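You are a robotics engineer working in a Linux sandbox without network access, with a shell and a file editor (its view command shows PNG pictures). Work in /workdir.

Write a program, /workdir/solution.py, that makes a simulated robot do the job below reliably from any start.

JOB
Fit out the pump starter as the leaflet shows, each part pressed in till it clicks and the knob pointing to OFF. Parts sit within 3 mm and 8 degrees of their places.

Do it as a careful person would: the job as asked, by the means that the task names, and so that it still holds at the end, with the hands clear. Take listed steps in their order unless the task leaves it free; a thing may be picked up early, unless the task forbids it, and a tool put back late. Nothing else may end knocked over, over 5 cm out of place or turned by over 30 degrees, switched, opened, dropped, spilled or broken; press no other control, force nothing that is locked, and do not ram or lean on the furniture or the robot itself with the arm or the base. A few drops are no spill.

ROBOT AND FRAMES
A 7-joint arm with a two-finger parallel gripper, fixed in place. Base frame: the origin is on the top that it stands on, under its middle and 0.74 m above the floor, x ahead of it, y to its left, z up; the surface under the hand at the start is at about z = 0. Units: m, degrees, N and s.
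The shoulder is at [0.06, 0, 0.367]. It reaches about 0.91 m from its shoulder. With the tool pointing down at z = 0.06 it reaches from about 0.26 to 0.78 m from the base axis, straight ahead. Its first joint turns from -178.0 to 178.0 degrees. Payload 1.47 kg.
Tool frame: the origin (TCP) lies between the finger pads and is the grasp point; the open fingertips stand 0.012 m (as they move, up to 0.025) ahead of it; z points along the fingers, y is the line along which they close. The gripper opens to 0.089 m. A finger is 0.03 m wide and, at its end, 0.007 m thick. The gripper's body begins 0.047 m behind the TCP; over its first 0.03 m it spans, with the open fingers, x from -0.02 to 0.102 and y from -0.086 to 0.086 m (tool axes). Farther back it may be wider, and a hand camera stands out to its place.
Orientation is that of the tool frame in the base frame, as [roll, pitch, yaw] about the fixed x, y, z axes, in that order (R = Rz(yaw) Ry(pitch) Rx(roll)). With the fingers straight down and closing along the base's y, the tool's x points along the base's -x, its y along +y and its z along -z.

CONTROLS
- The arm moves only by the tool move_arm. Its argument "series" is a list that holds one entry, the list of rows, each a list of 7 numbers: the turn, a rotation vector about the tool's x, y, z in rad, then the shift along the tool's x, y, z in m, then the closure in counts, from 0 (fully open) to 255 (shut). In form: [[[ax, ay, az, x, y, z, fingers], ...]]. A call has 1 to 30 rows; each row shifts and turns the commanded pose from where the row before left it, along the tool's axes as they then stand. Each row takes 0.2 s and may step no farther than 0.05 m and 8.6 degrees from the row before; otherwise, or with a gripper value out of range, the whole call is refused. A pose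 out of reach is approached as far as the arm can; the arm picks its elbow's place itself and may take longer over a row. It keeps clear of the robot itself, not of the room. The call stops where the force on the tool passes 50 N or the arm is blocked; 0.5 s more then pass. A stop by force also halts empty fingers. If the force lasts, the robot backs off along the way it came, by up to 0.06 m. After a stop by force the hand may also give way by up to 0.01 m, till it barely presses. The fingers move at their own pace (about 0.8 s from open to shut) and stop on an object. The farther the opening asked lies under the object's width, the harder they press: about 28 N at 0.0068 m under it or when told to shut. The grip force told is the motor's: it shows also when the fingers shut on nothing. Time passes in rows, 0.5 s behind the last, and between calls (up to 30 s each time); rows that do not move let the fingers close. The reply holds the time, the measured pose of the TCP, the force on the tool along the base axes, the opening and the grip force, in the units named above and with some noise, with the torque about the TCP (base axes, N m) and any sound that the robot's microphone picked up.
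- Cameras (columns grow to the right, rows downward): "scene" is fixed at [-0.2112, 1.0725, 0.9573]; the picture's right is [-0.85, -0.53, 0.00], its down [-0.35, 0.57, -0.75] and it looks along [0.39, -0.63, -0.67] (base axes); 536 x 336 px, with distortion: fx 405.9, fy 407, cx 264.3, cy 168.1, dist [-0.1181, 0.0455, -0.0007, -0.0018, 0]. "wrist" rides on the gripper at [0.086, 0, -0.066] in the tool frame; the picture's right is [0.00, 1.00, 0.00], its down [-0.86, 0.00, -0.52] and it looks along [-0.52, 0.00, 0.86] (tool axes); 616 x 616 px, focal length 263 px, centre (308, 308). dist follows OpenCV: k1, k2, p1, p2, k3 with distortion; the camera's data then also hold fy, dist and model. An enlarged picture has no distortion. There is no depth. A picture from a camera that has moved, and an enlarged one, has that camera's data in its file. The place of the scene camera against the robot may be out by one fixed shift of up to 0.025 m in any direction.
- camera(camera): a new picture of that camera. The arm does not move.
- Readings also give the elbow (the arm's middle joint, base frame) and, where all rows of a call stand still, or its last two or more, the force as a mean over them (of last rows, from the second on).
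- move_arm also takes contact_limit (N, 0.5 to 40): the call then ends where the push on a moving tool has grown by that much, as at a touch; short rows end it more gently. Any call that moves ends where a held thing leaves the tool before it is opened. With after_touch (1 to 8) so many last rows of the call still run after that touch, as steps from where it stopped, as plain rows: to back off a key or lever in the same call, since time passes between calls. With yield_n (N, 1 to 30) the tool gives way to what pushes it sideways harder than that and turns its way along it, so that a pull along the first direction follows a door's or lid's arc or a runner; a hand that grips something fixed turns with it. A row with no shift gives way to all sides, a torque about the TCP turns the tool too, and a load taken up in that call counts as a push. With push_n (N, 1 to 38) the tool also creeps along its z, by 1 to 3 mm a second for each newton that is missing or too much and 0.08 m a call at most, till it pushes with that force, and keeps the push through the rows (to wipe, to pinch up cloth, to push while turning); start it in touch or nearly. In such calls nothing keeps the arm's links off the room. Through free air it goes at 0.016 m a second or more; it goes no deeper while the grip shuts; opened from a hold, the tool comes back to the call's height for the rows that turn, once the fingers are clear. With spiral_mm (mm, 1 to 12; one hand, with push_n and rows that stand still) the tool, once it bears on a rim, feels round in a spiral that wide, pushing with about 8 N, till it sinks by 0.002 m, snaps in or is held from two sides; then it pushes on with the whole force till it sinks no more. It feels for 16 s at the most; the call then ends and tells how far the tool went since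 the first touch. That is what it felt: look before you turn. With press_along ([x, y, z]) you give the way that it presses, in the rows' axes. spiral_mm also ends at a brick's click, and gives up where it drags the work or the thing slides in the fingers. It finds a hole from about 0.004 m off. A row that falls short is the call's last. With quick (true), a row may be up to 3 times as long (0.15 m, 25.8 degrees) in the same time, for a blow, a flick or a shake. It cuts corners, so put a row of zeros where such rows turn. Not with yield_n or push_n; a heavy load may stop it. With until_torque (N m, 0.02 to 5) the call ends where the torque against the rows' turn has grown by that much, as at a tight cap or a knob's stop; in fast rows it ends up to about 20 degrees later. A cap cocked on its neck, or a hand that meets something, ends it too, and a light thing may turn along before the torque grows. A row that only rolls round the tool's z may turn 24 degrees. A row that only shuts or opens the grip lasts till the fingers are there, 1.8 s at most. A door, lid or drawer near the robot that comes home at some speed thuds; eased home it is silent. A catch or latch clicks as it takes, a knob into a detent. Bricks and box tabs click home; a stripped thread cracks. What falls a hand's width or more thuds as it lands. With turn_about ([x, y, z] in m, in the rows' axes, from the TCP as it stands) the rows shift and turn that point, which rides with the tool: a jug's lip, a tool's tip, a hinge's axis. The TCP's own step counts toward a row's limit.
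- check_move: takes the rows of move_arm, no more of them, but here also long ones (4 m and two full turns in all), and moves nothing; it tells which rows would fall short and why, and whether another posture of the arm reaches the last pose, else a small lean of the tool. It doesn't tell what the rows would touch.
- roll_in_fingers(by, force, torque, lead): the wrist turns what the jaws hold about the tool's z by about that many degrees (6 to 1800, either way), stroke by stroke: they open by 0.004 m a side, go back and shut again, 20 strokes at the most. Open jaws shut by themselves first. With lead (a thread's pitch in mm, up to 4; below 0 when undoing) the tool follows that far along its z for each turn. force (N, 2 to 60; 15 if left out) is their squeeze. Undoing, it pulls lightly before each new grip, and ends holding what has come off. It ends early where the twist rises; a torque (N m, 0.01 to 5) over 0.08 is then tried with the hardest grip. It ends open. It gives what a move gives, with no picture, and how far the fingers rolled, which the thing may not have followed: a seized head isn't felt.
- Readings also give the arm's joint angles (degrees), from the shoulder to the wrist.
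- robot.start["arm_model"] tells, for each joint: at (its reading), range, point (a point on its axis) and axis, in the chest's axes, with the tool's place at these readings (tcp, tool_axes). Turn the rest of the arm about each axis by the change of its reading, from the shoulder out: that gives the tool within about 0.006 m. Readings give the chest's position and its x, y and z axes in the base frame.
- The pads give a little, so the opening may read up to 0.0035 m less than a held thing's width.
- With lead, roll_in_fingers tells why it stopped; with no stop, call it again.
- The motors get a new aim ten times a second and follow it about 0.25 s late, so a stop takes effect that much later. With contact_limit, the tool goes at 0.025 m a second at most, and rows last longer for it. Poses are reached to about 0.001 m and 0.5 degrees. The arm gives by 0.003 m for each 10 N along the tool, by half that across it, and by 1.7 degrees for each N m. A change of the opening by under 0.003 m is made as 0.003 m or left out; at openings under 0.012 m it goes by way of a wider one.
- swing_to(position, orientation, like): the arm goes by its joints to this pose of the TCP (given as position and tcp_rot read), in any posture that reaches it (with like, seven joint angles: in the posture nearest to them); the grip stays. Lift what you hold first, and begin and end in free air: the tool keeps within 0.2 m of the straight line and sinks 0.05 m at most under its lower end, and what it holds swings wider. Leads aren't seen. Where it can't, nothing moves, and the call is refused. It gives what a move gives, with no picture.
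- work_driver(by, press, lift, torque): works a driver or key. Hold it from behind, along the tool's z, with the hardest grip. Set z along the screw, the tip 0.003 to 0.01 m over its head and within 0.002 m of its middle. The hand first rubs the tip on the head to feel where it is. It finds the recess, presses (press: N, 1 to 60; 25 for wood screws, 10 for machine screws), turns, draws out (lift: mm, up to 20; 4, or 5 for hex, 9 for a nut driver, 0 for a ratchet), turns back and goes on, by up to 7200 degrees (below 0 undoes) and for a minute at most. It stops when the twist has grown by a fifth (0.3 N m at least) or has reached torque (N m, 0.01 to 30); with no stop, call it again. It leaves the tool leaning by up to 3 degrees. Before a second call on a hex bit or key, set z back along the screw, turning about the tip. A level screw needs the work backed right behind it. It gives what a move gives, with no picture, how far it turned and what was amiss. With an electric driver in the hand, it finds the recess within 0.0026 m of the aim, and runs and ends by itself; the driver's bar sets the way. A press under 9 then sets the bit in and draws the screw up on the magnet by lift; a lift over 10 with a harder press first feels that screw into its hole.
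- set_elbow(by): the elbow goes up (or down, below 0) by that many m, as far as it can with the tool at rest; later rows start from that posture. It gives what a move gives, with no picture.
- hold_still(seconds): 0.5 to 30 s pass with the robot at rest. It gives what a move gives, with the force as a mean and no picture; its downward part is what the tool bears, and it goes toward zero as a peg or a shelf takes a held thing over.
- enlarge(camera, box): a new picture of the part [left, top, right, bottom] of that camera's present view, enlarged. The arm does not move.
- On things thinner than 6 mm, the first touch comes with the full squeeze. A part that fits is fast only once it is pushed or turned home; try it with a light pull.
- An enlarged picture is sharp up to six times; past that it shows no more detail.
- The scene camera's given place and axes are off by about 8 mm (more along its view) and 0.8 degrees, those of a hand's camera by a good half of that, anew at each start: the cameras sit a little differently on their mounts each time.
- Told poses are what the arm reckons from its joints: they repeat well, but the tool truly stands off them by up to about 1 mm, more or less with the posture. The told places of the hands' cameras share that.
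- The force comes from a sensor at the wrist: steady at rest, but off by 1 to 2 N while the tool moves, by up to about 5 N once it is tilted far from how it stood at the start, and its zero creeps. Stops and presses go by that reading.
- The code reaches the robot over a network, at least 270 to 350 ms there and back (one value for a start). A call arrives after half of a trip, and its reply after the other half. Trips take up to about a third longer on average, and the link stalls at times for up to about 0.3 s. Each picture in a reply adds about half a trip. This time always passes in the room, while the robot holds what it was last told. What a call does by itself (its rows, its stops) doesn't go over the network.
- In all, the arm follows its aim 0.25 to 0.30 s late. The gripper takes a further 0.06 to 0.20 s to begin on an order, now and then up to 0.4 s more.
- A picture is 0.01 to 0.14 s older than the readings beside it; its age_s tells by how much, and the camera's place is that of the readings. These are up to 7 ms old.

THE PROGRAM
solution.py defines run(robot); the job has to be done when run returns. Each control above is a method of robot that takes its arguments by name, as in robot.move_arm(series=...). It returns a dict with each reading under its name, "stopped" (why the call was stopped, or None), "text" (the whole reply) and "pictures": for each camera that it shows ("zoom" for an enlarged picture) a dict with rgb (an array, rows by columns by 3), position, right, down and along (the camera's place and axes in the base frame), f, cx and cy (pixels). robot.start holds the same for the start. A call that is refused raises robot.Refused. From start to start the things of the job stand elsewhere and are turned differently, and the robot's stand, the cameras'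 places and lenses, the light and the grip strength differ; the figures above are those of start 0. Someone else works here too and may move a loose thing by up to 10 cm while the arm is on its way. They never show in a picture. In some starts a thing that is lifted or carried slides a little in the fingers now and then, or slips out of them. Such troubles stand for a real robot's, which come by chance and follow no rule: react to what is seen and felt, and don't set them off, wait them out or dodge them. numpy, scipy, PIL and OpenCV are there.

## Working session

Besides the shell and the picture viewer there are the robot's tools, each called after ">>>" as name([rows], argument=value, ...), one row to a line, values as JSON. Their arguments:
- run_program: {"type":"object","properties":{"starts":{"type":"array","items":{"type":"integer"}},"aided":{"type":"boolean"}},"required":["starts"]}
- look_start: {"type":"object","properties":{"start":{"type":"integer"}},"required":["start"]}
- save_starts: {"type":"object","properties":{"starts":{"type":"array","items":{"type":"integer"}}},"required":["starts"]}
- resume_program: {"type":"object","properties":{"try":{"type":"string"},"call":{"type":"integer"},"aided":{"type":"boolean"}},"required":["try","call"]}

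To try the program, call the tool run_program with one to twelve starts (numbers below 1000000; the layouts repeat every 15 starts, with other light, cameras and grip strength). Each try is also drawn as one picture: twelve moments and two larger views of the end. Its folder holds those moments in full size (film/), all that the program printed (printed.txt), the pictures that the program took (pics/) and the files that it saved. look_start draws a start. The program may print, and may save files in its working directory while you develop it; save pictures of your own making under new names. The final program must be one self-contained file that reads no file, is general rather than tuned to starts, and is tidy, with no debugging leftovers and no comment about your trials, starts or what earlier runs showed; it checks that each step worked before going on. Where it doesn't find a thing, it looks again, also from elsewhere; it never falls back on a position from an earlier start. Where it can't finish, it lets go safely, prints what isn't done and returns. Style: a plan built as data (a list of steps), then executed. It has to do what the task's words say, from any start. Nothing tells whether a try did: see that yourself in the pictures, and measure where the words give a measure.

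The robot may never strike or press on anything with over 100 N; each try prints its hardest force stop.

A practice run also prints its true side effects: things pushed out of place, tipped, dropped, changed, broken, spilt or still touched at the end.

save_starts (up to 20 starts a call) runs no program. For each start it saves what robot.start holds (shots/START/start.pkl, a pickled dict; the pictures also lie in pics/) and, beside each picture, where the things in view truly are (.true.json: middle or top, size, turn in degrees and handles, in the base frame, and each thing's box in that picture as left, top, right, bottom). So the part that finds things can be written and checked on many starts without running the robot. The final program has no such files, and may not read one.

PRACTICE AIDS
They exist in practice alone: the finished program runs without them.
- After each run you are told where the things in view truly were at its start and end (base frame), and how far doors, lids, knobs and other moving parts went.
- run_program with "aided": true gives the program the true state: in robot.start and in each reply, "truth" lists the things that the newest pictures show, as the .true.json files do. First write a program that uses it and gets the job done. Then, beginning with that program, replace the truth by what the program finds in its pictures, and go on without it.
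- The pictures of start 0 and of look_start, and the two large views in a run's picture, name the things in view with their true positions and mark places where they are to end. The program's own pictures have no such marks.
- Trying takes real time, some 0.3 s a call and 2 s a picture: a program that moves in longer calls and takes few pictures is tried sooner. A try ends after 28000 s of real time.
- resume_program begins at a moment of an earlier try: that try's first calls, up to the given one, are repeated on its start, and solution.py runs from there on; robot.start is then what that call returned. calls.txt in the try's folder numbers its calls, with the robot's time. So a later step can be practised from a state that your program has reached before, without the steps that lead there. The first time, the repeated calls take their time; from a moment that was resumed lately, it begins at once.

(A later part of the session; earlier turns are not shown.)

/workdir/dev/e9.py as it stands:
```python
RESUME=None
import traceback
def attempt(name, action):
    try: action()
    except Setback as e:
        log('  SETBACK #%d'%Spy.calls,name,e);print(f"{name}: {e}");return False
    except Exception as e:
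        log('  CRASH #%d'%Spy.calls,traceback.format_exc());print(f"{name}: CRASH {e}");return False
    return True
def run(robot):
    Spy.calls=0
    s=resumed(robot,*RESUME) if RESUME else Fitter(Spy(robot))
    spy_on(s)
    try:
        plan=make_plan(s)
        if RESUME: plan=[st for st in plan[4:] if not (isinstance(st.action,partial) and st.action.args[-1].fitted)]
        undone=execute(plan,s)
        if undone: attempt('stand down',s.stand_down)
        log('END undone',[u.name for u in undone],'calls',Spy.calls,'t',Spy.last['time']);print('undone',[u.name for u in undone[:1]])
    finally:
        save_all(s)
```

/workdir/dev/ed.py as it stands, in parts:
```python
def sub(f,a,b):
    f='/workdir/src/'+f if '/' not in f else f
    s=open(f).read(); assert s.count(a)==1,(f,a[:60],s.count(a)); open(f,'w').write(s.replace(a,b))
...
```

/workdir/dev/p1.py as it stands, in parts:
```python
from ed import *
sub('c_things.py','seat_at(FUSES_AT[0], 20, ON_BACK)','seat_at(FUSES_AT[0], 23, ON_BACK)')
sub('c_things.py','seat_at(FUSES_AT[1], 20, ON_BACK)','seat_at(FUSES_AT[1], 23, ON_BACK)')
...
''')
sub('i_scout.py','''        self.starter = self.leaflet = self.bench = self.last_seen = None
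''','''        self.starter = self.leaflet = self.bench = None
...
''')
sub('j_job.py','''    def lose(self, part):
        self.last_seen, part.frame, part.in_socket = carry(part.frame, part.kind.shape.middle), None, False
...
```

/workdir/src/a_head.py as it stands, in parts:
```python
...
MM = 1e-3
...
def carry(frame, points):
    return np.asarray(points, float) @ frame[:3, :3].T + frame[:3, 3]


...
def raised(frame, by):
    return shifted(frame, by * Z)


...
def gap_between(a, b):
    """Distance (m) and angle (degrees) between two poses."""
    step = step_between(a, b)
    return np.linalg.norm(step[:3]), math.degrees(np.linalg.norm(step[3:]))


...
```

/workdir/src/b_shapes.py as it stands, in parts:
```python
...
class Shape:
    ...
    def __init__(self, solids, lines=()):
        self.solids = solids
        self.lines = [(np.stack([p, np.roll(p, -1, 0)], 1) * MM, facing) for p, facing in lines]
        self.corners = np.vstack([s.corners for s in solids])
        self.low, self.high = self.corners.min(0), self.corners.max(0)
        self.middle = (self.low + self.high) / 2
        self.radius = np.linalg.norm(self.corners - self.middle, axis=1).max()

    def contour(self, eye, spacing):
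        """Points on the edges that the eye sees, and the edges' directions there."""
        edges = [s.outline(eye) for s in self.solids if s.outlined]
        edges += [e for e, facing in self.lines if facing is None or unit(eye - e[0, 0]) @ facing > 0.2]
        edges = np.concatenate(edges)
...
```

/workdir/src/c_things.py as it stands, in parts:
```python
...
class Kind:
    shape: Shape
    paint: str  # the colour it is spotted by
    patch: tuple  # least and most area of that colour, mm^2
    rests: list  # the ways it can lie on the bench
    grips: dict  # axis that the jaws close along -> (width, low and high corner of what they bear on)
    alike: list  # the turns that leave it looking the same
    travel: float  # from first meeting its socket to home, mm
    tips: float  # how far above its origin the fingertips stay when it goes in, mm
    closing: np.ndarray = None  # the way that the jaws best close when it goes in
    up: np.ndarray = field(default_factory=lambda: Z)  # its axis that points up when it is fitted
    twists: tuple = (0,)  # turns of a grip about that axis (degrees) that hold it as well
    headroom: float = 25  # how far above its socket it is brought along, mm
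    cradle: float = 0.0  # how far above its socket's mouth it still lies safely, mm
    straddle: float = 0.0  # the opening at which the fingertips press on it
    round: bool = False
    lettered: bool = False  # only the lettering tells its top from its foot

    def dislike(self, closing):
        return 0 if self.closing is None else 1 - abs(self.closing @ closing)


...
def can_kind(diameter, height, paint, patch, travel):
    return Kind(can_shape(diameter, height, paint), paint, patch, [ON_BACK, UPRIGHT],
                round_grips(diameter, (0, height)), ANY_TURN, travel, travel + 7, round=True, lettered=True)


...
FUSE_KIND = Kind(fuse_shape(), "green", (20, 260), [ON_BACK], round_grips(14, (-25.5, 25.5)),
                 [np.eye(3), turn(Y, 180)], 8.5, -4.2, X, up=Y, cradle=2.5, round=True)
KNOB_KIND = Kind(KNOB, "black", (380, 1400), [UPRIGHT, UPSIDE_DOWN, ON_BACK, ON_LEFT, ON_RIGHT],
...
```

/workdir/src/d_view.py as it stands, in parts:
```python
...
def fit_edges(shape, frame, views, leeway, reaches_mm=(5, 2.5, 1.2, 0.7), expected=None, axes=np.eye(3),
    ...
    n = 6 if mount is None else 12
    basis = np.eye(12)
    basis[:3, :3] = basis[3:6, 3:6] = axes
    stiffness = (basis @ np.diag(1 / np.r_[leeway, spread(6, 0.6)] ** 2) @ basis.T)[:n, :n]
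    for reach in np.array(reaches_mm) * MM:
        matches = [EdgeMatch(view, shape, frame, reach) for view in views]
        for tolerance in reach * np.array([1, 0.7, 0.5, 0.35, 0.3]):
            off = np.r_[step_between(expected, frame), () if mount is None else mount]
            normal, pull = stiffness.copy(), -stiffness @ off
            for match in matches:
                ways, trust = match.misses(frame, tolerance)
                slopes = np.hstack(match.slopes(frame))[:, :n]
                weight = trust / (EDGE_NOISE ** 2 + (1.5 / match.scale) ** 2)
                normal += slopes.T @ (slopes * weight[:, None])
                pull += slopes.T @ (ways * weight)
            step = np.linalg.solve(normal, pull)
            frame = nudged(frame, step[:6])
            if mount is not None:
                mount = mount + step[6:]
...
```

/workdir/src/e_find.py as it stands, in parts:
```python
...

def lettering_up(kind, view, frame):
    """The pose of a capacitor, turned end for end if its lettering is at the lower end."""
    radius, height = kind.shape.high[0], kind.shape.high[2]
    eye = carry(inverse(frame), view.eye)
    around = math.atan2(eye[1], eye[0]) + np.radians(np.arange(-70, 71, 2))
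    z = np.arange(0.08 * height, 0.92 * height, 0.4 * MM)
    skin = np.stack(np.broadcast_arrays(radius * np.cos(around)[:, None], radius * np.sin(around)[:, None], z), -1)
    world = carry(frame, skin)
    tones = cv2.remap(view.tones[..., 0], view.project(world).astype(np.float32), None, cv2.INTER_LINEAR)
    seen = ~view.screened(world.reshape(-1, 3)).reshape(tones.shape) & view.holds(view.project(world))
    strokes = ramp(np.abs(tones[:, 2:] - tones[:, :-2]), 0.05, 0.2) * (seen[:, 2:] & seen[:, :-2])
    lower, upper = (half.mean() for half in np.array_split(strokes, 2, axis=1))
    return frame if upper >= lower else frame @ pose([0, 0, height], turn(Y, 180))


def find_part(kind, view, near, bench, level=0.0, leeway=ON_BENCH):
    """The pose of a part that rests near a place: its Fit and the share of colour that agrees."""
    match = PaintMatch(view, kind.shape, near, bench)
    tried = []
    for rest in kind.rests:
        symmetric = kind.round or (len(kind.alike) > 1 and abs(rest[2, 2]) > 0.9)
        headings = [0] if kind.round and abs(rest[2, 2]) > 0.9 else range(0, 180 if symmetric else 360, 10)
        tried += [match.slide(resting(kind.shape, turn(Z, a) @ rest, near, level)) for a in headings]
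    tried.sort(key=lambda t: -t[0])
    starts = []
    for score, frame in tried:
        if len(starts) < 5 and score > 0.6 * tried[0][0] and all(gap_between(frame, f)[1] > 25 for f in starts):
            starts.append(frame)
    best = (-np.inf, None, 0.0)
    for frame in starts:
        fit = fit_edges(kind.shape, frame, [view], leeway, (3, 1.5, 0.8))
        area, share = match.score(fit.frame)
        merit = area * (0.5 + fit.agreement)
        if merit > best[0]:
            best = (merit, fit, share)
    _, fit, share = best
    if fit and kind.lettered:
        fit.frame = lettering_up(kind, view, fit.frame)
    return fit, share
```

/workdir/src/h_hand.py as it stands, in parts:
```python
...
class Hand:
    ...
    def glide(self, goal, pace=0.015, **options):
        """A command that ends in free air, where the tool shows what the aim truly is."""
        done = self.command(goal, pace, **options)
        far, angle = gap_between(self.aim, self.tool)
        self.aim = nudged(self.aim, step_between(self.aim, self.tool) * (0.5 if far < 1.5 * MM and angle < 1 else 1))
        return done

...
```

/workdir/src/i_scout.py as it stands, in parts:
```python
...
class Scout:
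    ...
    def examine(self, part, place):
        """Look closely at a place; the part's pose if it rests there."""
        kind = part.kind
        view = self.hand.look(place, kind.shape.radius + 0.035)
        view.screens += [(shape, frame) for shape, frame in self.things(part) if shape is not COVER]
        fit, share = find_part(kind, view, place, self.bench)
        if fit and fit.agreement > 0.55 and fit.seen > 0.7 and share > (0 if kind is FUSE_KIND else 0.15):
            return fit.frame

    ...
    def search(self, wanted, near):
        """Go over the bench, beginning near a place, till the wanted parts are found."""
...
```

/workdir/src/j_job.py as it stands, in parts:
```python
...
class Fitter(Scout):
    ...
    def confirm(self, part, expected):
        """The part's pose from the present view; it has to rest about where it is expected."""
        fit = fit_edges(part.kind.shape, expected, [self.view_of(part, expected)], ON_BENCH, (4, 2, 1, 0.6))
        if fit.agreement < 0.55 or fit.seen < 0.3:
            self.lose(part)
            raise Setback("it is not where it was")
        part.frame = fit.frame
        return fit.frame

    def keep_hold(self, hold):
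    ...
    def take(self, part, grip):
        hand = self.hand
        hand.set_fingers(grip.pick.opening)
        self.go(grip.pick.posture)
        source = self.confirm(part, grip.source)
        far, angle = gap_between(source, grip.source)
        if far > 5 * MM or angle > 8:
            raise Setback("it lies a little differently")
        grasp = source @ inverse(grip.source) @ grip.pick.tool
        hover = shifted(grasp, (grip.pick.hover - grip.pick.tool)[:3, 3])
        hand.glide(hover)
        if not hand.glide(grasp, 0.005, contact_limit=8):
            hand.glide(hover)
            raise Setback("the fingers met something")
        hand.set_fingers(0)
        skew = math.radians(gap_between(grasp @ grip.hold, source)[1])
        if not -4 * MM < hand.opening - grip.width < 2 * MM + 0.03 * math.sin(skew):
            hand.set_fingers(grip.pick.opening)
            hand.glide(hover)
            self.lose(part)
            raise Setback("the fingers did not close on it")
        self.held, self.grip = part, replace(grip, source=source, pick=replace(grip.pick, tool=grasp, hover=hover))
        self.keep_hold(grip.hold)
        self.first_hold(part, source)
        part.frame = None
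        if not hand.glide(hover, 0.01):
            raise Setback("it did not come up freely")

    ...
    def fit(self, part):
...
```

```bash
cd /workdir/runs; sed -n '/== run cap/,$p' 016_start7/trace.txt | cut -c1-200 | head -24; echo ....; sed -n '/== blue/,/== red/p' 016_start30/trace.txt | cut -c1-230; cat 016_start30/printed.txt
```

```text
== run capacitor call 113
 move #116 bench -20>70 w28 skew0 c2.9 from [0.51 0.23] to [0.53 0.22]
  confirm #119 a0.98 s1.00 [0.21 -0.47 -0.48 0.01 0.00 0.13]
  first #123 a0.99 s0.78 a0 0.99 w27.9 [-0.49 0.03 -0.20 -0.11 -0.17 -0.27]
  hold #129 a0.99 s0.78 a0 0.99 w27.9 same
 move #134 SEAT 0>-0 w28 skew0 c0.3 from [0.53 0.22] to [0.46 0.03]
  confirm #141 a0.92 s1.00 [0.48 -0.05 0.24 -0.13 -0.01 -15.13]
  SETBACK #141 fit the run capacitor it lies a little differently
 move #144 SEAT 0>-0 w28 skew0 c0.2 from [0.53 0.22] to [0.46 0.03]
  confirm #147 a0.90 s1.00 [0.15 -0.25 -0.08 0.03 -0.02 -9.63]
  SETBACK #147 fit the run capacitor it lies a little differently
 move #150 SEAT 0>-0 w28 skew0 c0.2 from [0.53 0.22] to [0.46 0.03]
  confirm #153 a0.87 s1.00 [-0.24 -0.37 -0.11 0.08 0.04 -9.47]
  SETBACK #153 fit the run capacitor it lies a little differently
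 move #156 SEAT 0>-0 w28 skew0 c0.2 from [0.53 0.22] to [0.46 0.03]
  confirm #159 a0.89 s1.00 [0.33 -0.37 -0.06 0.01 0.03 -9.46]
  SETBACK #159 fit the run capacitor it lies a little differently
 move #162 SEAT 0>-0 w28 skew0 c0.2 from [0.53 0.22] to [0.46 0.03]
  confirm #165 a0.90 s1.00 [-0.04 -0.11 -0.04 0.05 0.01 -9.52]
  SETBACK #165 fit the run capacitor it lies a little differently
 move #168 SEAT 0>-0 w28 skew0 c0.2 from [0.53 0.22] to [0.46 0.03]
  confirm #171 a0.89 s1.00 [0.06 -0.48 -0.07 0.06 0.00 -9.42]
  SETBACK #171 fit the run capacitor it lies a little differently
 move #174 SEAT 0>-0 w28 skew0 c0.2 from [0.53 0.22] to [0.46 0.03]
....
== blue link plug call 353
 move #358 bench 0>0 w28 skew0 c1.2 from [0.58 0.44] to [0.5 0.4]
  confirm #361 a0.97 s1.00 [-0.83 0.21 -0.87 -0.09 -0.05 -0.39]
  first #365 a1.00 s0.59 a0 1.00 w28.1 [-1.13 0.25 -0.50 -0.09 0.03 1.11]
  hold #368 a1.00 s0.58 a0 1.00 w28.1 same
 move #373 bench -30>60 w30 skew0 c1.7 from [0.5 0.4] to [0.5  0.41]
  confirm #377 a1.00 s1.00 [1.59 -0.04 -0.75 0.29 0.00 0.95]
  first #381 a1.00 s0.60 a0 1.00 w29.9 [0.23 0.31 -0.12 -0.12 -0.03 -0.18]
   #385 t526 swing_to stopped: the held thing left the tool; the commanded pose is now the measured one F [-0.5, -0.3, 0.0]
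   #385 POSTURE [ 64.  60.  -5.  78. -53.  70.  96.] [61.6, 61.1, -2.6, 74.2, -49.4, 72.9, 79.4]
  SETBACK #385 fit the blue link plug the arm stopped on its way (the held thing left the tool; the commanded pose is now the measured one)
  LOSE blue link plug #385 [0.51 0.39 0.05]
 move #388 bench -12>-12 w30 skew12 c4.0 from [0.62 0.38] to [0.48 0.38]
  confirm #393 a0.93 s1.00 [-0.24 0.74 -0.11 0.20 0.07 0.07]
   #395 t542 move_arm stopped in row 11: FORCE F [-0.2, -0.5, -1.0]
  SETBACK #396 fit the blue link plug the fingers met something
 move #401 bench -12>-12 w30 skew12 c3.8 from [0.62 0.38] to [0.48 0.38]
  confirm #406 a0.94 s1.00 [0.56 0.44 -0.16 0.12 0.05 -0.13]
  first #410 a0.99 s0.83 a0 0.98 w31.2 [0.17 -0.23 -0.01 12.37 -0.72 -2.47]
  hold #414 a0.98 s0.83 a0 0.98 w31.2 same
  hold #416 a0.99 s0.83 a0 0.99 w31.2 same
 move #421 bench -25>65 w30 skew0 c3.1 from [0.48 0.38] to [0.47 0.37]
  confirm #427 a1.00 s1.00 [0.01 1.31 -1.42 -0.34 0.06 -0.80]
  first #431 a1.00 s0.62 a0 1.00 w29.9 [-0.53 0.36 -0.70 -0.02 -0.08 0.07]
  hold #438 a1.00 s0.62 a0 1.00 w29.9 same
 move #443 SEAT 12>12 w30 skew0 c2.6 from [0.47 0.37] to [0.29 0.12]
  confirm #447 a1.00 s1.00 [-1.19 -0.26 -1.15 0.12 -0.03 -0.35]
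  first #451 a1.00 s0.65 a0 1.00 w29.9 [-0.90 0.31 -1.01 0.02 0.00 0.05]
  hold #459 a1.00 s0.65 a0 1.00 w29.9 same
  hold #462 a1.00 s0.65 a0 1.00 w29.9 same
  starter #463 a0.88 s0.43 [-0.49 -0.05 -0.18 0.00 0.00 -0.01]
  press #464 from [0.04 0.14 12.59 -0.01 -0.13 -0.02]
     10.6:0 7.6:0 5.6:0 3.3:0 0.6:8 0.2:18* -> CLICK [-0.16 0.74 -0.61 -0.01 -0.04 0.06] F [ 1.7  1.  -1.7]
  inspect #474 a1.00 s0.53 [-0.08 0.12 -1.26 -0.77 -0.72 -0.31]
== yellow link plug call 474
   #475 POSTURE [ 59.  -2.   0. 126. -12.  58. 106.] [41.9, -1.9, 17.3, 125.9, -11.0, 57.9, 105.1]
 move #477 bench -0>-0 w30 skew15 c1.8 from [0.38 0.33] to [0.44 0.35]
  LOSE yellow link plug #482 [0.38 0.33 0.01]
  confirm #482 a0.06 s1.00 [-16.28 -1.57 0.07 -0.07 0.15 43.77]
  SETBACK #482 fit the yellow link plug it is not where it was
 move #485 bench -25>65 w30 skew0 c3.3 from [0.47 0.34] to [0.45 0.33]
  confirm #492 a1.00 s1.00 [-0.33 0.49 -0.63 -0.29 0.21 0.30]
  first #496 a1.00 s0.63 a0 1.00 w29.9 [0.45 0.27 0.33 0.04 -0.14 0.02]
  hold #503 a1.00 s0.65 a0 0.07 w29.9 [-3.70 0.01 0.83 0.02 -3.26 0.09]
 move #508 SEAT -12>-12 w14 skew0 c0.8 from [0.45 0.33] to [0.29 0.15]
  confirm #515 a0.99 s1.00 [0.10 -0.14 -0.23 -0.04 0.17 -0.13]
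  first #519 a1.00 s0.40 a0 1.00 w14.0 [0.05 0.42 0.14 -0.17 -0.08 -1.03]
  hold #525 a0.99 s0.40 a0 0.99 w14.0 same
  hold #528 a0.99 s0.40 a0 0.99 w14.0 same
  starter #529 a0.95 s0.43 [-0.41 -0.75 -0.21 -0.03 -0.01 -0.08]
  press #532 from [0.26 -0.10 12.67 0.07 0.09 -0.08]
     10.2:-0 8.5:0 5.3:0 3.4:0 1.3:3 1.2:10 1.1:19 1.0:24 0.4:28* -> CLICK [0.06 0.10 0.37 -0.22 0.00 0.08] F [ 2.5  0.9 -0.1]
  inspect #545 a0.87 s0.74 [0.08 -0.40 0.26 0.56 0.56 -0.22]
== red link plug call 545
fit the blue link plug: the arm stopped on its way (the held thing left the tool; the commanded pose is now the measured one)
fit the blue link plug: the fingers met something
fit the yellow link plug: it is not where it was
undone []
```

```bash
cd /workdir/dev; cat fv.py; python3 fv.py 016_start30 393 406 410; sed -n 393,397p ../runs/016_start30/calls.txt
```

```text
from L import *
def fits(run): return pickle.load(open(f'/workdir/runs/{run}/fits.pkl','rb'))
def fview(d):
    rgb=cv2.imdecode(d['jpg'],1)
    return View(dict(rgb=rgb,f=d['f'],cx=d['centre'][0]+.5,cy=d['centre'][1]+.5,position=d['frame'][:3,3],right=d['frame'][:3,0],down=d['frame'][:3,1],along=d['frame'][:3,2]))
def fshape(d): return STARTER if d['tag']=='starter' else leaflet_parts()[d['part']].kind.shape
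def draw(d,size=400,exp=True):
    v=fview(d);img=overlay(v,[(fshape(d),d['fit'])])
    if exp: img=overlay(v,[(fshape(d),d['expected'])],img,(255,0,255))
    img=cv2.resize(img,(size,size),interpolation=cv2.INTER_AREA)
    cv2.putText(img,f"{d['tag']} {d['call']} {d['agreement']:.2f}",(3,14),0,0.5,(255,255,0));return img
if __name__=='__main__':
    F=fits(sys.argv[1]);calls=[int(c) for c in sys.argv[2:]]
    ims=[draw(d,size=500 if len(calls)<=6 else 380) for c in calls for d in F if d['call']==c]
    sheet(ims,3 if len(ims)<=6 else 4)
393 538.2 s enlarge
394 539.5 s move_arm
395 542.4 s move_arm
396 543.9 s move_arm
397 545.3 s swing_to
```

View /tmp/a.png

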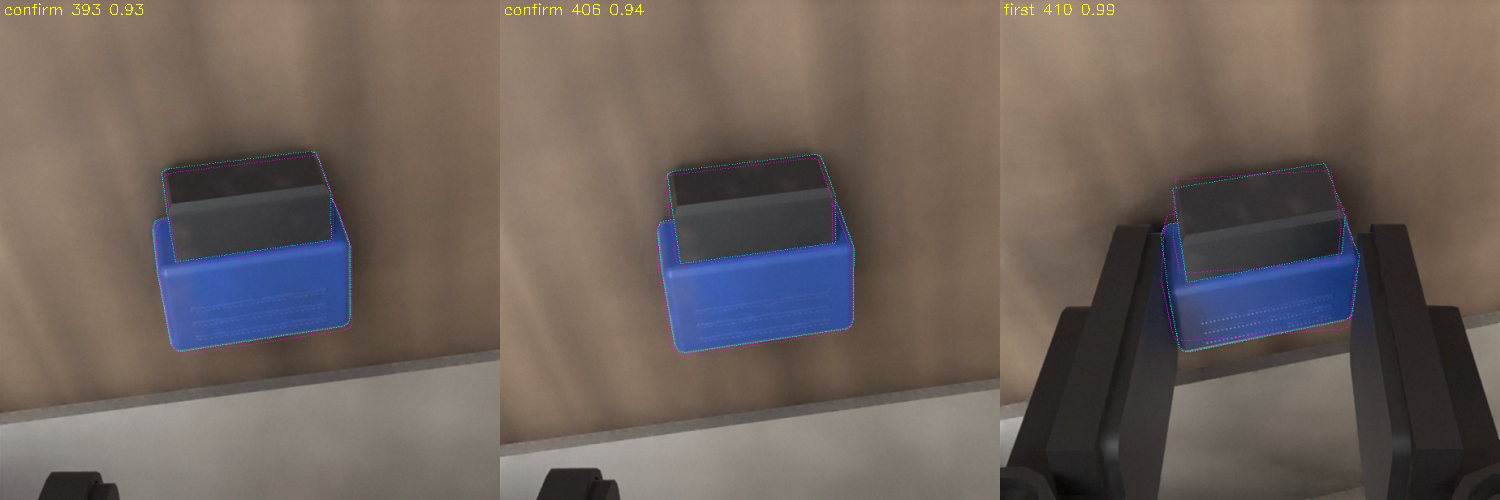

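```bash
cd /workdir/dev; python3 - <<'EOF'
from ed import *
sub('b_shapes.py','''        self.radius = np.linalg.norm(self.corners - self.middle, axis=1).max()
''','''        self.radius = np.linalg.norm(self.corners - self.middle, axis=1).max()
        self.round = all(s.turned for s in solids)  # a spin about its z does not show

    def lowest(self, frame):
        return carry(frame, self.corners)[:, 2].min()
''')
sub('d_view.py','''            normal, pull = stiffness.copy(), -stiffness @ off
''','''            normal, pull = stiffness.copy(), -stiffness @ off
            normal[3:6, 3:6] += 1e8 * shape.round * np.outer(frame[:3, 2], frame[:3, 2])
''')
sub('c_things.py','    round: bool = False\n','')
sub('c_things.py','travel + 7, round=True, lettered=True','travel + 7, lettered=True')
sub('c_things.py','cradle=2.5, round=True)','cradle=2.5)')
sub('e_find.py','symmetric = kind.round or','symmetric = kind.shape.round or')
sub('e_find.py','[0] if kind.round and','[0] if kind.shape.round and')
sub('e_find.py','''def lettering_up(''','''def afloat(shape, frame):
    """The pose, raised if it has the shape sunk into the bench."""
    return raised(frame, max(-shape.lowest(frame), 0))


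def lettering_up(''')
sub('i_scout.py','''share > (0 if kind is FUSE_KIND else 0.15):
            return fit.frame''','''share > (0 if kind is FUSE_KIND else 0.15):
            return afloat(kind.shape, fit.frame)''')
sub('j_job.py','''        part.frame = fit.frame
        return fit.frame
''','''        part.frame = afloat(part.kind.shape, fit.frame)
        return part.frame
''')
sub('j_job.py','''        if not hand.glide(grasp, 0.005, contact_limit=8):
''','''        if not hand.glide(grasp, 0.005, contact_limit=8) and gap_between(hand.tool, grasp)[0] > 2.5 * MM:
''')
EOF
cat > an.py <<'EOF'
import sys,re,glob
# anomalies in traces
for pat in sys.argv[1:]:
  for d in sorted(glob.glob(f'/workdir/runs/{pat}*')):
    try: L=open(d+'/trace.txt').read().split('\n')
    except FileNotFoundError: continue
    print('#####',d.split('/')[-1]);part=''
    for i,l in enumerate(L):
        if l.startswith('=='): part=l[3:].split(' call')[0][:9];continue
        show=any(k in l for k in ('SETBACK','CRASH','Error','LOSE','MAKE ROOM','MISSING','REFUSED','END','-> none')) or (l.startswith('   #') and 'POSTURE' not in l)
        m=re.match(r'  (hold|first|confirm|inspect|starter) #\d+ a([\d.]+)',l)
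        if m and (float(m[2])<(0.62 if m[1]=='starter' else 0.72) or (m[1]=='hold' and 'same' not in l)): show=True
        if l.startswith(' move') and (float(re.search(r' c([\d.]+)',l)[1])>4.5): show=True
        if show:
            l=l.replace('the held thing left the tool; the commanded pose is now the measured one','LEFT TOOL').strip()
            if '-> none' in l: w=l.split(' -> ');l=' '.join(w[0].split()[-4:])+' -> none'
            print('  ',part,'|',l[:170])
EOF
./mk.sh trace.py e9.py
```

```text
(no output)
```

>>> run_program(starts=[37,11,12,13,14,32,33,34])

```text
start 37: the program ran to its end; ended at 1178 s after 823 calls; force stops 0; side effects: none; picture: runs/017_start37/film.png
truly, at the start (base frame, m): black start capacitor middle [0.598, 0.279, 0.018], turned -89.0 degrees; silver run capacitor middle [0.517, 0.21, 0.014], turned 10.0 degrees; orange plug-in relay middle [0.453, 0.297, 0.011], turned 99.0 degrees; green overload trip middle [0.736, 0.354, 0.013], turned 38.0 degrees; cartridge fuse middle [0.756, 0.204, 0.007], turned -102.0 degrees; cartridge fuse middle [0.785, 0.305, 0.007], turned 123.0 degrees; red link plug middle [0.624, 0.108, 0.007], turned -92.0 degrees; yellow link plug middle [0.566, 0.007, 0.007], turned 165.0 degrees; blue link plug middle [0.433, 0.201, 0.007], turned -36.0 degrees; clear starter cover middle [0.227, -0.234, 0.04], turned -135.0 degrees; black pointer knob middle [0.484, -0.128, 0.008], turned 13.0 degrees; pump starter leaflet middle [0.66, -0.155, 0.133], turned -135.0 degrees
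truly, at the end (base frame, m): black start capacitor middle [0.502, 0.069, 0.04], turned 135.0 degrees; silver run capacitor middle [0.462, 0.03, 0.037], turned 89.0 degrees; orange plug-in relay middle [0.425, -0.008, 0.034], turned 45.0 degrees; green overload trip middle [0.385, -0.047, 0.033], turned -134.0 degrees; cartridge fuse middle [0.462, 0.124, 0.023], turned -135.0 degrees; cartridge fuse middle [0.437, 0.098, 0.023], turned 45.0 degrees; red link plug middle [0.407, 0.069, 0.026], turned -135.0 degrees; yellow link plug middle [0.383, 0.045, 0.026], turned -135.0 degrees; blue link plug middle [0.359, 0.021, 0.026], turned -134.0 degrees; clear starter cover middle [0.417, 0.035, 0.054], turned -135.0 degrees; black pointer knob middle [0.332, -0.008, 0.086], turned -135.0 degrees; pump starter leaflet middle [0.66, -0.155, 0.133], turned -135.0 degrees
fit the run capacitor: it has shifted in the fingers
fit the overload trip: it has turned too far in the fingers
fit the second fuse: it did not come up freely
fit the yellow link plug: the arm stopped on its way (the held thing left the tool; the commanded pose is now the measured one)
fit the knob, pointing to OFF: there is no room to press on it
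fit the knob, pointing to OFF: there is no room to press on it
fit the knob, pointing to OFF: there is no room to press on it
fit the knob, pointing to OFF: there is no room to press on it
fit the knob, pointing to OFF: there is no room to press on it
fit the knob, pointing to OFF: there is no room to press on it
fit the knob, pointing to OFF: there is no room to press on it
fit the knob, pointing to OFF: there is no room to press on it
undone ['fit the knob, pointing to OFF']

start 11: the program ran to its end; ended at 1078 s after 728 calls; force stops 0; side effects: none; picture: runs/017_start11/film.png
truly, at the start (base frame, m): black start capacitor middle [0.698, -0.341, 0.018], turned 27.0 degrees; silver run capacitor middle [0.798, -0.196, 0.014], turned -100.0 degrees; orange plug-in relay middle [0.717, -0.232, 0.011], turned 18.0 degrees; green overload trip middle [0.822, -0.32, 0.013], turned 120.0 degrees; cartridge fuse middle [0.531, -0.098, 0.007], turned -104.0 degrees; cartridge fuse middle [0.792, -0.389, 0.007], turned 87.0 degrees; red link plug middle [0.473, -0.165, 0.007], turned -93.0 degrees; yellow link plug middle [0.578, -0.177, 0.007], turned -71.0 degrees; blue link plug middle [0.632, -0.119, 0.007], turned 115.0 degrees; clear starter cover middle [0.206, -0.322, 0.04], turned -155.0 degrees; black pointer knob middle [0.252, -0.147, 0.008], turned -125.0 degrees
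truly, at the end (base frame, m): black start capacitor middle [0.554, -0.306, 0.04], turned -90.0 degrees; silver run capacitor middle [0.498, -0.306, 0.037], turned 72.0 degrees; orange plug-in relay middle [0.445, -0.306, 0.034], turned 180.0 degrees; green overload trip middle [0.389, -0.306, 0.033], turned 179.0 degrees; cartridge fuse middle [0.564, -0.24, 0.023], turned 180.0 degrees; cartridge fuse middle [0.528, -0.24, 0.024], turned 0.0 degrees; red link plug middle [0.487, -0.239, 0.026], turned 0.0 degrees; yellow link plug middle [0.453, -0.239, 0.026], turned -1.0 degrees; blue link plug middle [0.419, -0.239, 0.026], turned 0.0 degrees; clear starter cover middle [0.47, -0.27, 0.054], turned 180.0 degrees; black pointer knob middle [0.379, -0.241, 0.085], turned -177.0 degrees; pump starter leaflet middle [0.513, -0.572, 0.133], turned -179.0 degrees
undone []

start 12: the program ran to its end; ended at 972 s after 681 calls; force stops 0; side effects: none; picture: runs/017_start12/film.png
truly, at the start (base frame, m): black start capacitor middle [0.614, 0.176, 0.018], turned -1.0 degrees; silver run capacitor middle [0.602, -0.003, 0.014], turned 111.0 degrees; orange plug-in relay middle [0.615, 0.316, 0.011], turned -133.0 degrees; green overload trip middle [0.71, 0.143, 0.013], turned 167.0 degrees; cartridge fuse middle [0.551, 0.14, 0.007], turned -102.0 degrees; cartridge fuse middle [0.697, 0.247, 0.007], turned -119.0 degrees; red link plug middle [0.354, 0.352, 0.007], turned 23.0 degrees; yellow link plug middle [0.571, 0.285, 0.007], turned -146.0 degrees; blue link plug middle [0.629, 0.091, 0.007], turned -130.0 degrees; clear starter cover middle [0.285, -0.229, 0.04], turned -125.0 degrees; black pointer knob middle [0.243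, 0.073, 0.008], turned -162.0 degrees; pump starter leaflet middle [0.645, -0.166, 0.133], turned -136.0 degrees
truly, at the end (base frame, m): black start capacitor middle [0.538, 0.033, 0.041], turned -107.0 degrees; silver run capacitor middle [0.498, -0.006, 0.038], turned 73.0 degrees; orange plug-in relay middle [0.46, -0.043, 0.034], turned -135.0 degrees; green overload trip middle [0.421, -0.083, 0.033], turned -135.0 degrees; cartridge fuse middle [0.497, 0.088, 0.023], turned -135.0 degrees; cartridge fuse middle [0.472, 0.062, 0.023], turned -135.0 degrees; red link plug middle [0.443, 0.034, 0.026], turned -135.0 degrees; yellow link plug middle [0.419, 0.01, 0.026], turned -135.0 degrees; blue link plug middle [0.395, -0.014, 0.026], turned 45.0 degrees; clear starter cover middle [0.453, 0.0, 0.054], turned -135.0 degrees; black pointer knob middle [0.367, -0.043, 0.085], turned -136.0 degrees; pump starter leaflet middle [0.645, -0.166, 0.133], turned -136.0 degrees
fit the start capacitor: the arm stopped on its way (the held thing left the tool; the commanded pose is now the measured one)
fit the start capacitor: the arm stopped on its way (the held thing left the tool; the commanded pose is now the measured one)
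fit the run capacitor: it did not come up freely
undone []

start 13: the program ran to its end; ended at 901 s after 645 calls; force stops 0; side effects: none; picture: runs/017_start13/film.png
truly, at the start (base frame, m): black start capacitor middle [0.604, -0.313, 0.018], turned -32.0 degrees; silver run capacitor middle [0.541, -0.399, 0.014], turned -156.0 degrees; orange plug-in relay middle [0.64, -0.476, 0.011], turned 146.0 degrees; green overload trip middle [0.449, -0.358, 0.013], turned -144.0 degrees; cartridge fuse middle [0.525, -0.297, 0.007], turned -90.0 degrees; cartridge fuse middle [0.401, -0.2, 0.007], turned 33.0 degrees; red link plug middle [0.722, -0.406, 0.007], turned 50.0 degrees; yellow link plug middle [0.642, -0.116, 0.007], turned -1.0 degrees; blue link plug middle [0.303, -0.136, 0.007], turned 68.0 degrees; clear starter cover middle [-0.037, -0.399, 0.04], turned -171.0 degrees; black pointer knob middle [0.232, -0.44, 0.008], turned -98.0 degrees
truly, at the end (base frame, m): black start capacitor middle [0.354, -0.356, 0.04], turned -135.0 degrees; silver run capacitor middle [0.298, -0.356, 0.037], turned 15.0 degrees; orange plug-in relay middle [0.245, -0.356, 0.034], turned 180.0 degrees; green overload trip middle [0.189, -0.356, 0.033], turned -180.0 degrees; cartridge fuse middle [0.328, -0.29, 0.023], turned 180.0 degrees; cartridge fuse middle [0.364, -0.289, 0.023], turned 0.0 degrees; red link plug middle [0.287, -0.289, 0.026], turned 0.0 degrees; yellow link plug middle [0.253, -0.289, 0.026], turned -180.0 degrees; blue link plug middle [0.219, -0.289, 0.026], turned 0.0 degrees; clear starter cover middle [0.27, -0.32, 0.054], turned 180.0 degrees; black pointer knob middle [0.179, -0.291, 0.085], turned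 178.0 degrees; pump starter leaflet middle [0.268, -0.621, 0.133], turned -179.0 degrees
undone []

start 14: the program ran to its end; ended at 1164 s after 811 calls; force stops 0; side effects: none; picture: runs/017_start14/film.png
truly, at the start (base frame, m): black start capacitor middle [0.622, 0.321, 0.018], turned -152.0 degrees; silver run capacitor middle [0.544, 0.182, 0.014], turned 73.0 degrees; orange plug-in relay middle [0.854, 0.085, 0.011], turned 108.0 degrees; green overload trip middle [0.461, 0.268, 0.013], turned 110.0 degrees; cartridge fuse middle [0.317, 0.093, 0.007], turned 118.0 degrees; cartridge fuse middle [0.713, 0.29, 0.007], turned 132.0 degrees; red link plug middle [0.383, 0.32, 0.007], turned -114.0 degrees; yellow link plug middle [0.654, 0.174, 0.007], turned -49.0 degrees; blue link plug middle [0.72, 0.181, 0.007], turned 49.0 degrees; clear starter cover middle [0.268, -0.166, 0.04], turned -154.0 degrees; black pointer knob middle [0.373, 0.062, 0.008], turned -169.0 degrees; pump starter leaflet middle [0.629, -0.171, 0.133], turned -136.0 degrees
truly, at the end (base frame, m): black start capacitor middle [0.573, 0.069, 0.04], turned 45.0 degrees; silver run capacitor middle [0.533, 0.03, 0.037], turned 73.0 degrees; orange plug-in relay middle [0.495, -0.008, 0.034], turned 45.0 degrees; green overload trip middle [0.456, -0.047, 0.033], turned -134.0 degrees; cartridge fuse middle [0.533, 0.123, 0.024], turned -135.0 degrees; cartridge fuse middle [0.507, 0.098, 0.023], turned 45.0 degrees; red link plug middle [0.478, 0.069, 0.026], turned 45.0 degrees; yellow link plug middle [0.454, 0.045, 0.026], turned -136.0 degrees; blue link plug middle [0.43, 0.021, 0.026], turned 45.0 degrees; clear starter cover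 middle [0.488, 0.035, 0.054], turned -135.0 degrees; black pointer knob middle [0.403, -0.008, 0.085], turned -135.0 degrees; pump starter leaflet middle [0.629, -0.171, 0.133], turned -136.0 degrees
fit the relay: it has turned too far in the fingers
fit the overload trip: the arm stopped on its way (the held thing left the tool; the commanded pose is now the measured one)
fit the overload trip: the arm stopped on its way (the held thing left the tool; the commanded pose is now the measured one)
fit the yellow link plug: it did not come up freely
fit the red link plug: the arm stopped on its way (the held thing left the tool; the commanded pose is now the measured one)
undone []

start 32: the program ran to its end; ended at 1051 s after 736 calls; force stops 0; side effects: none; picture: runs/017_start32/film.png
truly, at the start (base frame, m): black start capacitor middle [0.679, 0.447, 0.018], turned 29.0 degrees; silver run capacitor middle [0.389, 0.3, 0.014], turned 100.0 degrees; orange plug-in relay middle [0.694, 0.266, 0.011], turned 156.0 degrees; green overload trip middle [0.571, 0.316, 0.013], turned -140.0 degrees; cartridge fuse middle [0.387, 0.17, 0.007], turned -75.0 degrees; cartridge fuse middle [0.741, 0.379, 0.007], turned 54.0 degrees; red link plug middle [0.685, 0.142, 0.007], turned -170.0 degrees; yellow link plug middle [0.838, 0.15, 0.007], turned -29.0 degrees; blue link plug middle [0.492, 0.253, 0.007], turned -176.0 degrees; clear starter cover middle [0.329, -0.105, 0.04], turned -123.0 degrees; black pointer knob middle [0.307, 0.175, 0.008], turned -145.0 degrees; pump starter leaflet middle [0.679, -0.124, 0.133], turned -136.0 degrees
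truly, at the end (base frame, m): black start capacitor middle [0.572, 0.14, 0.04], turned 154.0 degrees; silver run capacitor middle [0.533, 0.101, 0.038], turned 85.0 degrees; orange plug-in relay middle [0.496, 0.063, 0.034], turned 45.0 degrees; green overload trip middle [0.456, 0.023, 0.033], turned -134.0 degrees; cartridge fuse middle [0.532, 0.195, 0.023], turned -135.0 degrees; cartridge fuse middle [0.507, 0.169, 0.023], turned 45.0 degrees; red link plug middle [0.478, 0.14, 0.026], turned 45.0 degrees; yellow link plug middle [0.454, 0.116, 0.026], turned 45.0 degrees; blue link plug middle [0.43, 0.092, 0.026], turned 45.0 degrees; clear starter cover middle [0.488, 0.106, 0.054], turned -135.0 degrees; black pointer knob middle [0.403, 0.063, 0.085], turned -135.0 degrees; pump starter leaflet middle [0.679, -0.124, 0.133], turned -136.0 degrees
fit the start capacitor: it did not come up freely
fit the run capacitor: it did not come up freely
undone []

start 33: the program ran to its end; ended at 1052 s after 723 calls; force stops 0; side effects: none; picture: runs/017_start33/film.png
truly, at the start (base frame, m): black start capacitor middle [0.014, -0.194, 0.018], turned 55.0 degrees; silver run capacitor middle [0.154, -0.193, 0.014], turned -104.0 degrees; orange plug-in relay middle [0.32, -0.141, 0.011], turned 136.0 degrees; green overload trip middle [0.495, -0.229, 0.013], turned -148.0 degrees; cartridge fuse middle [0.223, -0.371, 0.007], turned -69.0 degrees; cartridge fuse middle [0.168, 0.091, 0.007], turned 74.0 degrees; red link plug middle [0.276, -0.309, 0.007], turned 6.0 degrees; yellow link plug middle [0.257, -0.128, 0.007], turned 114.0 degrees; blue link plug middle [0.293, 0.083, 0.007], turned -48.0 degrees; clear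 starter cover middle [0.553, -0.542, 0.04], turned -19.0 degrees; black pointer knob middle [0.582, -0.308, 0.008], turned 148.0 degrees; pump starter leaflet middle [0.608, -0.081, 0.133], turned -47.0 degrees; drop cable coil middle [0.297, 0.255, 0.011], turned -25.0 degrees
truly, at the end (base frame, m): black start capacitor middle [0.355, -0.205, 0.04], turned 23.0 degrees; silver run capacitor middle [0.395, -0.244, 0.037], turned 79.0 degrees; orange plug-in relay middle [0.432, -0.282, 0.034], turned 135.0 degrees; green overload trip middle [0.472, -0.322, 0.033], turned -44.0 degrees; cartridge fuse middle [0.301, -0.245, 0.023], turned -45.0 degrees; cartridge fuse middle [0.327, -0.27, 0.024], turned -45.0 degrees; red link plug middle [0.355, -0.3, 0.026], turned -45.0 degrees; yellow link plug middle [0.379, -0.324, 0.026], turned -45.0 degrees; blue link plug middle [0.403, -0.348, 0.026], turned 135.0 degrees; clear starter cover middle [0.389, -0.29, 0.054], turned -45.0 degrees; black pointer knob middle [0.433, -0.375, 0.085], turned -45.0 degrees; pump starter leaflet middle [0.608, -0.081, 0.133], turned -47.0 degrees
fit the second fuse: it is not where it was
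undone []

start 34: the program ran to its end; ended at 1847 s after 1477 calls; force stops 0; side effects: none; picture: runs/017_start34/film.png
truly, at the start (base frame, m): black start capacitor middle [0.283, 0.085, 0.018], turned 101.0 degrees; silver run capacitor middle [0.386, -0.011, 0.014], turned 174.0 degrees; orange plug-in relay middle [0.366, 0.34, 0.011], turned -128.0 degrees; green overload trip middle [0.287, 0.248, 0.013], turned 56.0 degrees; cartridge fuse middle [0.486, -0.218, 0.007], turned -96.0 degrees; cartridge fuse middle [0.204, -0.018, 0.007], turned -28.0 degrees; red link plug middle [0.413, 0.124, 0.007], turned 143.0 degrees; yellow link plug middle [0.391, 0.181, 0.007], turned 124.0 degrees; blue link plug middle [0.23, 0.138, 0.007], turned -81.0 degrees; clear starter cover middle [0.806, -0.252, 0.04], turned -55.0 degrees; black pointer knob middle [0.509, -0.328, 0.008], turned 175.0 degrees; pump starter leaflet middle [0.675, 0.139, 0.133], turned -42.0 degrees
truly, at the end (base frame, m): black start capacitor middle [0.496, 0.007, 0.04], turned -60.0 degrees; silver run capacitor middle [0.536, -0.032, 0.038], turned -45.0 degrees; orange plug-in relay middle [0.573, -0.07, 0.034], turned -45.0 degrees; green overload trip middle [0.613, -0.109, 0.033], turned -45.0 degrees; cartridge fuse middle [0.442, -0.033, 0.023], turned -45.0 degrees; cartridge fuse middle [0.469, -0.057, 0.026], turned 135.0 degrees; red link plug middle [0.413, 0.124, 0.007], turned 143.0 degrees; yellow link plug middle [0.391, 0.181, 0.007], turned 124.0 degrees; blue link plug middle [0.23, 0.138, 0.007], turned -81.0 degrees; clear starter cover middle [0.806, -0.252, 0.04], turned -55.0 degrees; black pointer knob middle [0.509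, -0.328, 0.008], turned 175.0 degrees; pump starter leaflet middle [0.675, 0.139, 0.133], turned -42.0 degrees
fit the second fuse: it does not go home
fit the second fuse: it does not go home
fit the second fuse: it does not go home
fit the second fuse: it does not go home
fit the second fuse: it does not go home
fit the second fuse: it does not go home
fit the second fuse: it does not go home
fit the second fuse: it does not go home
undone ['fit the second fuse']
```

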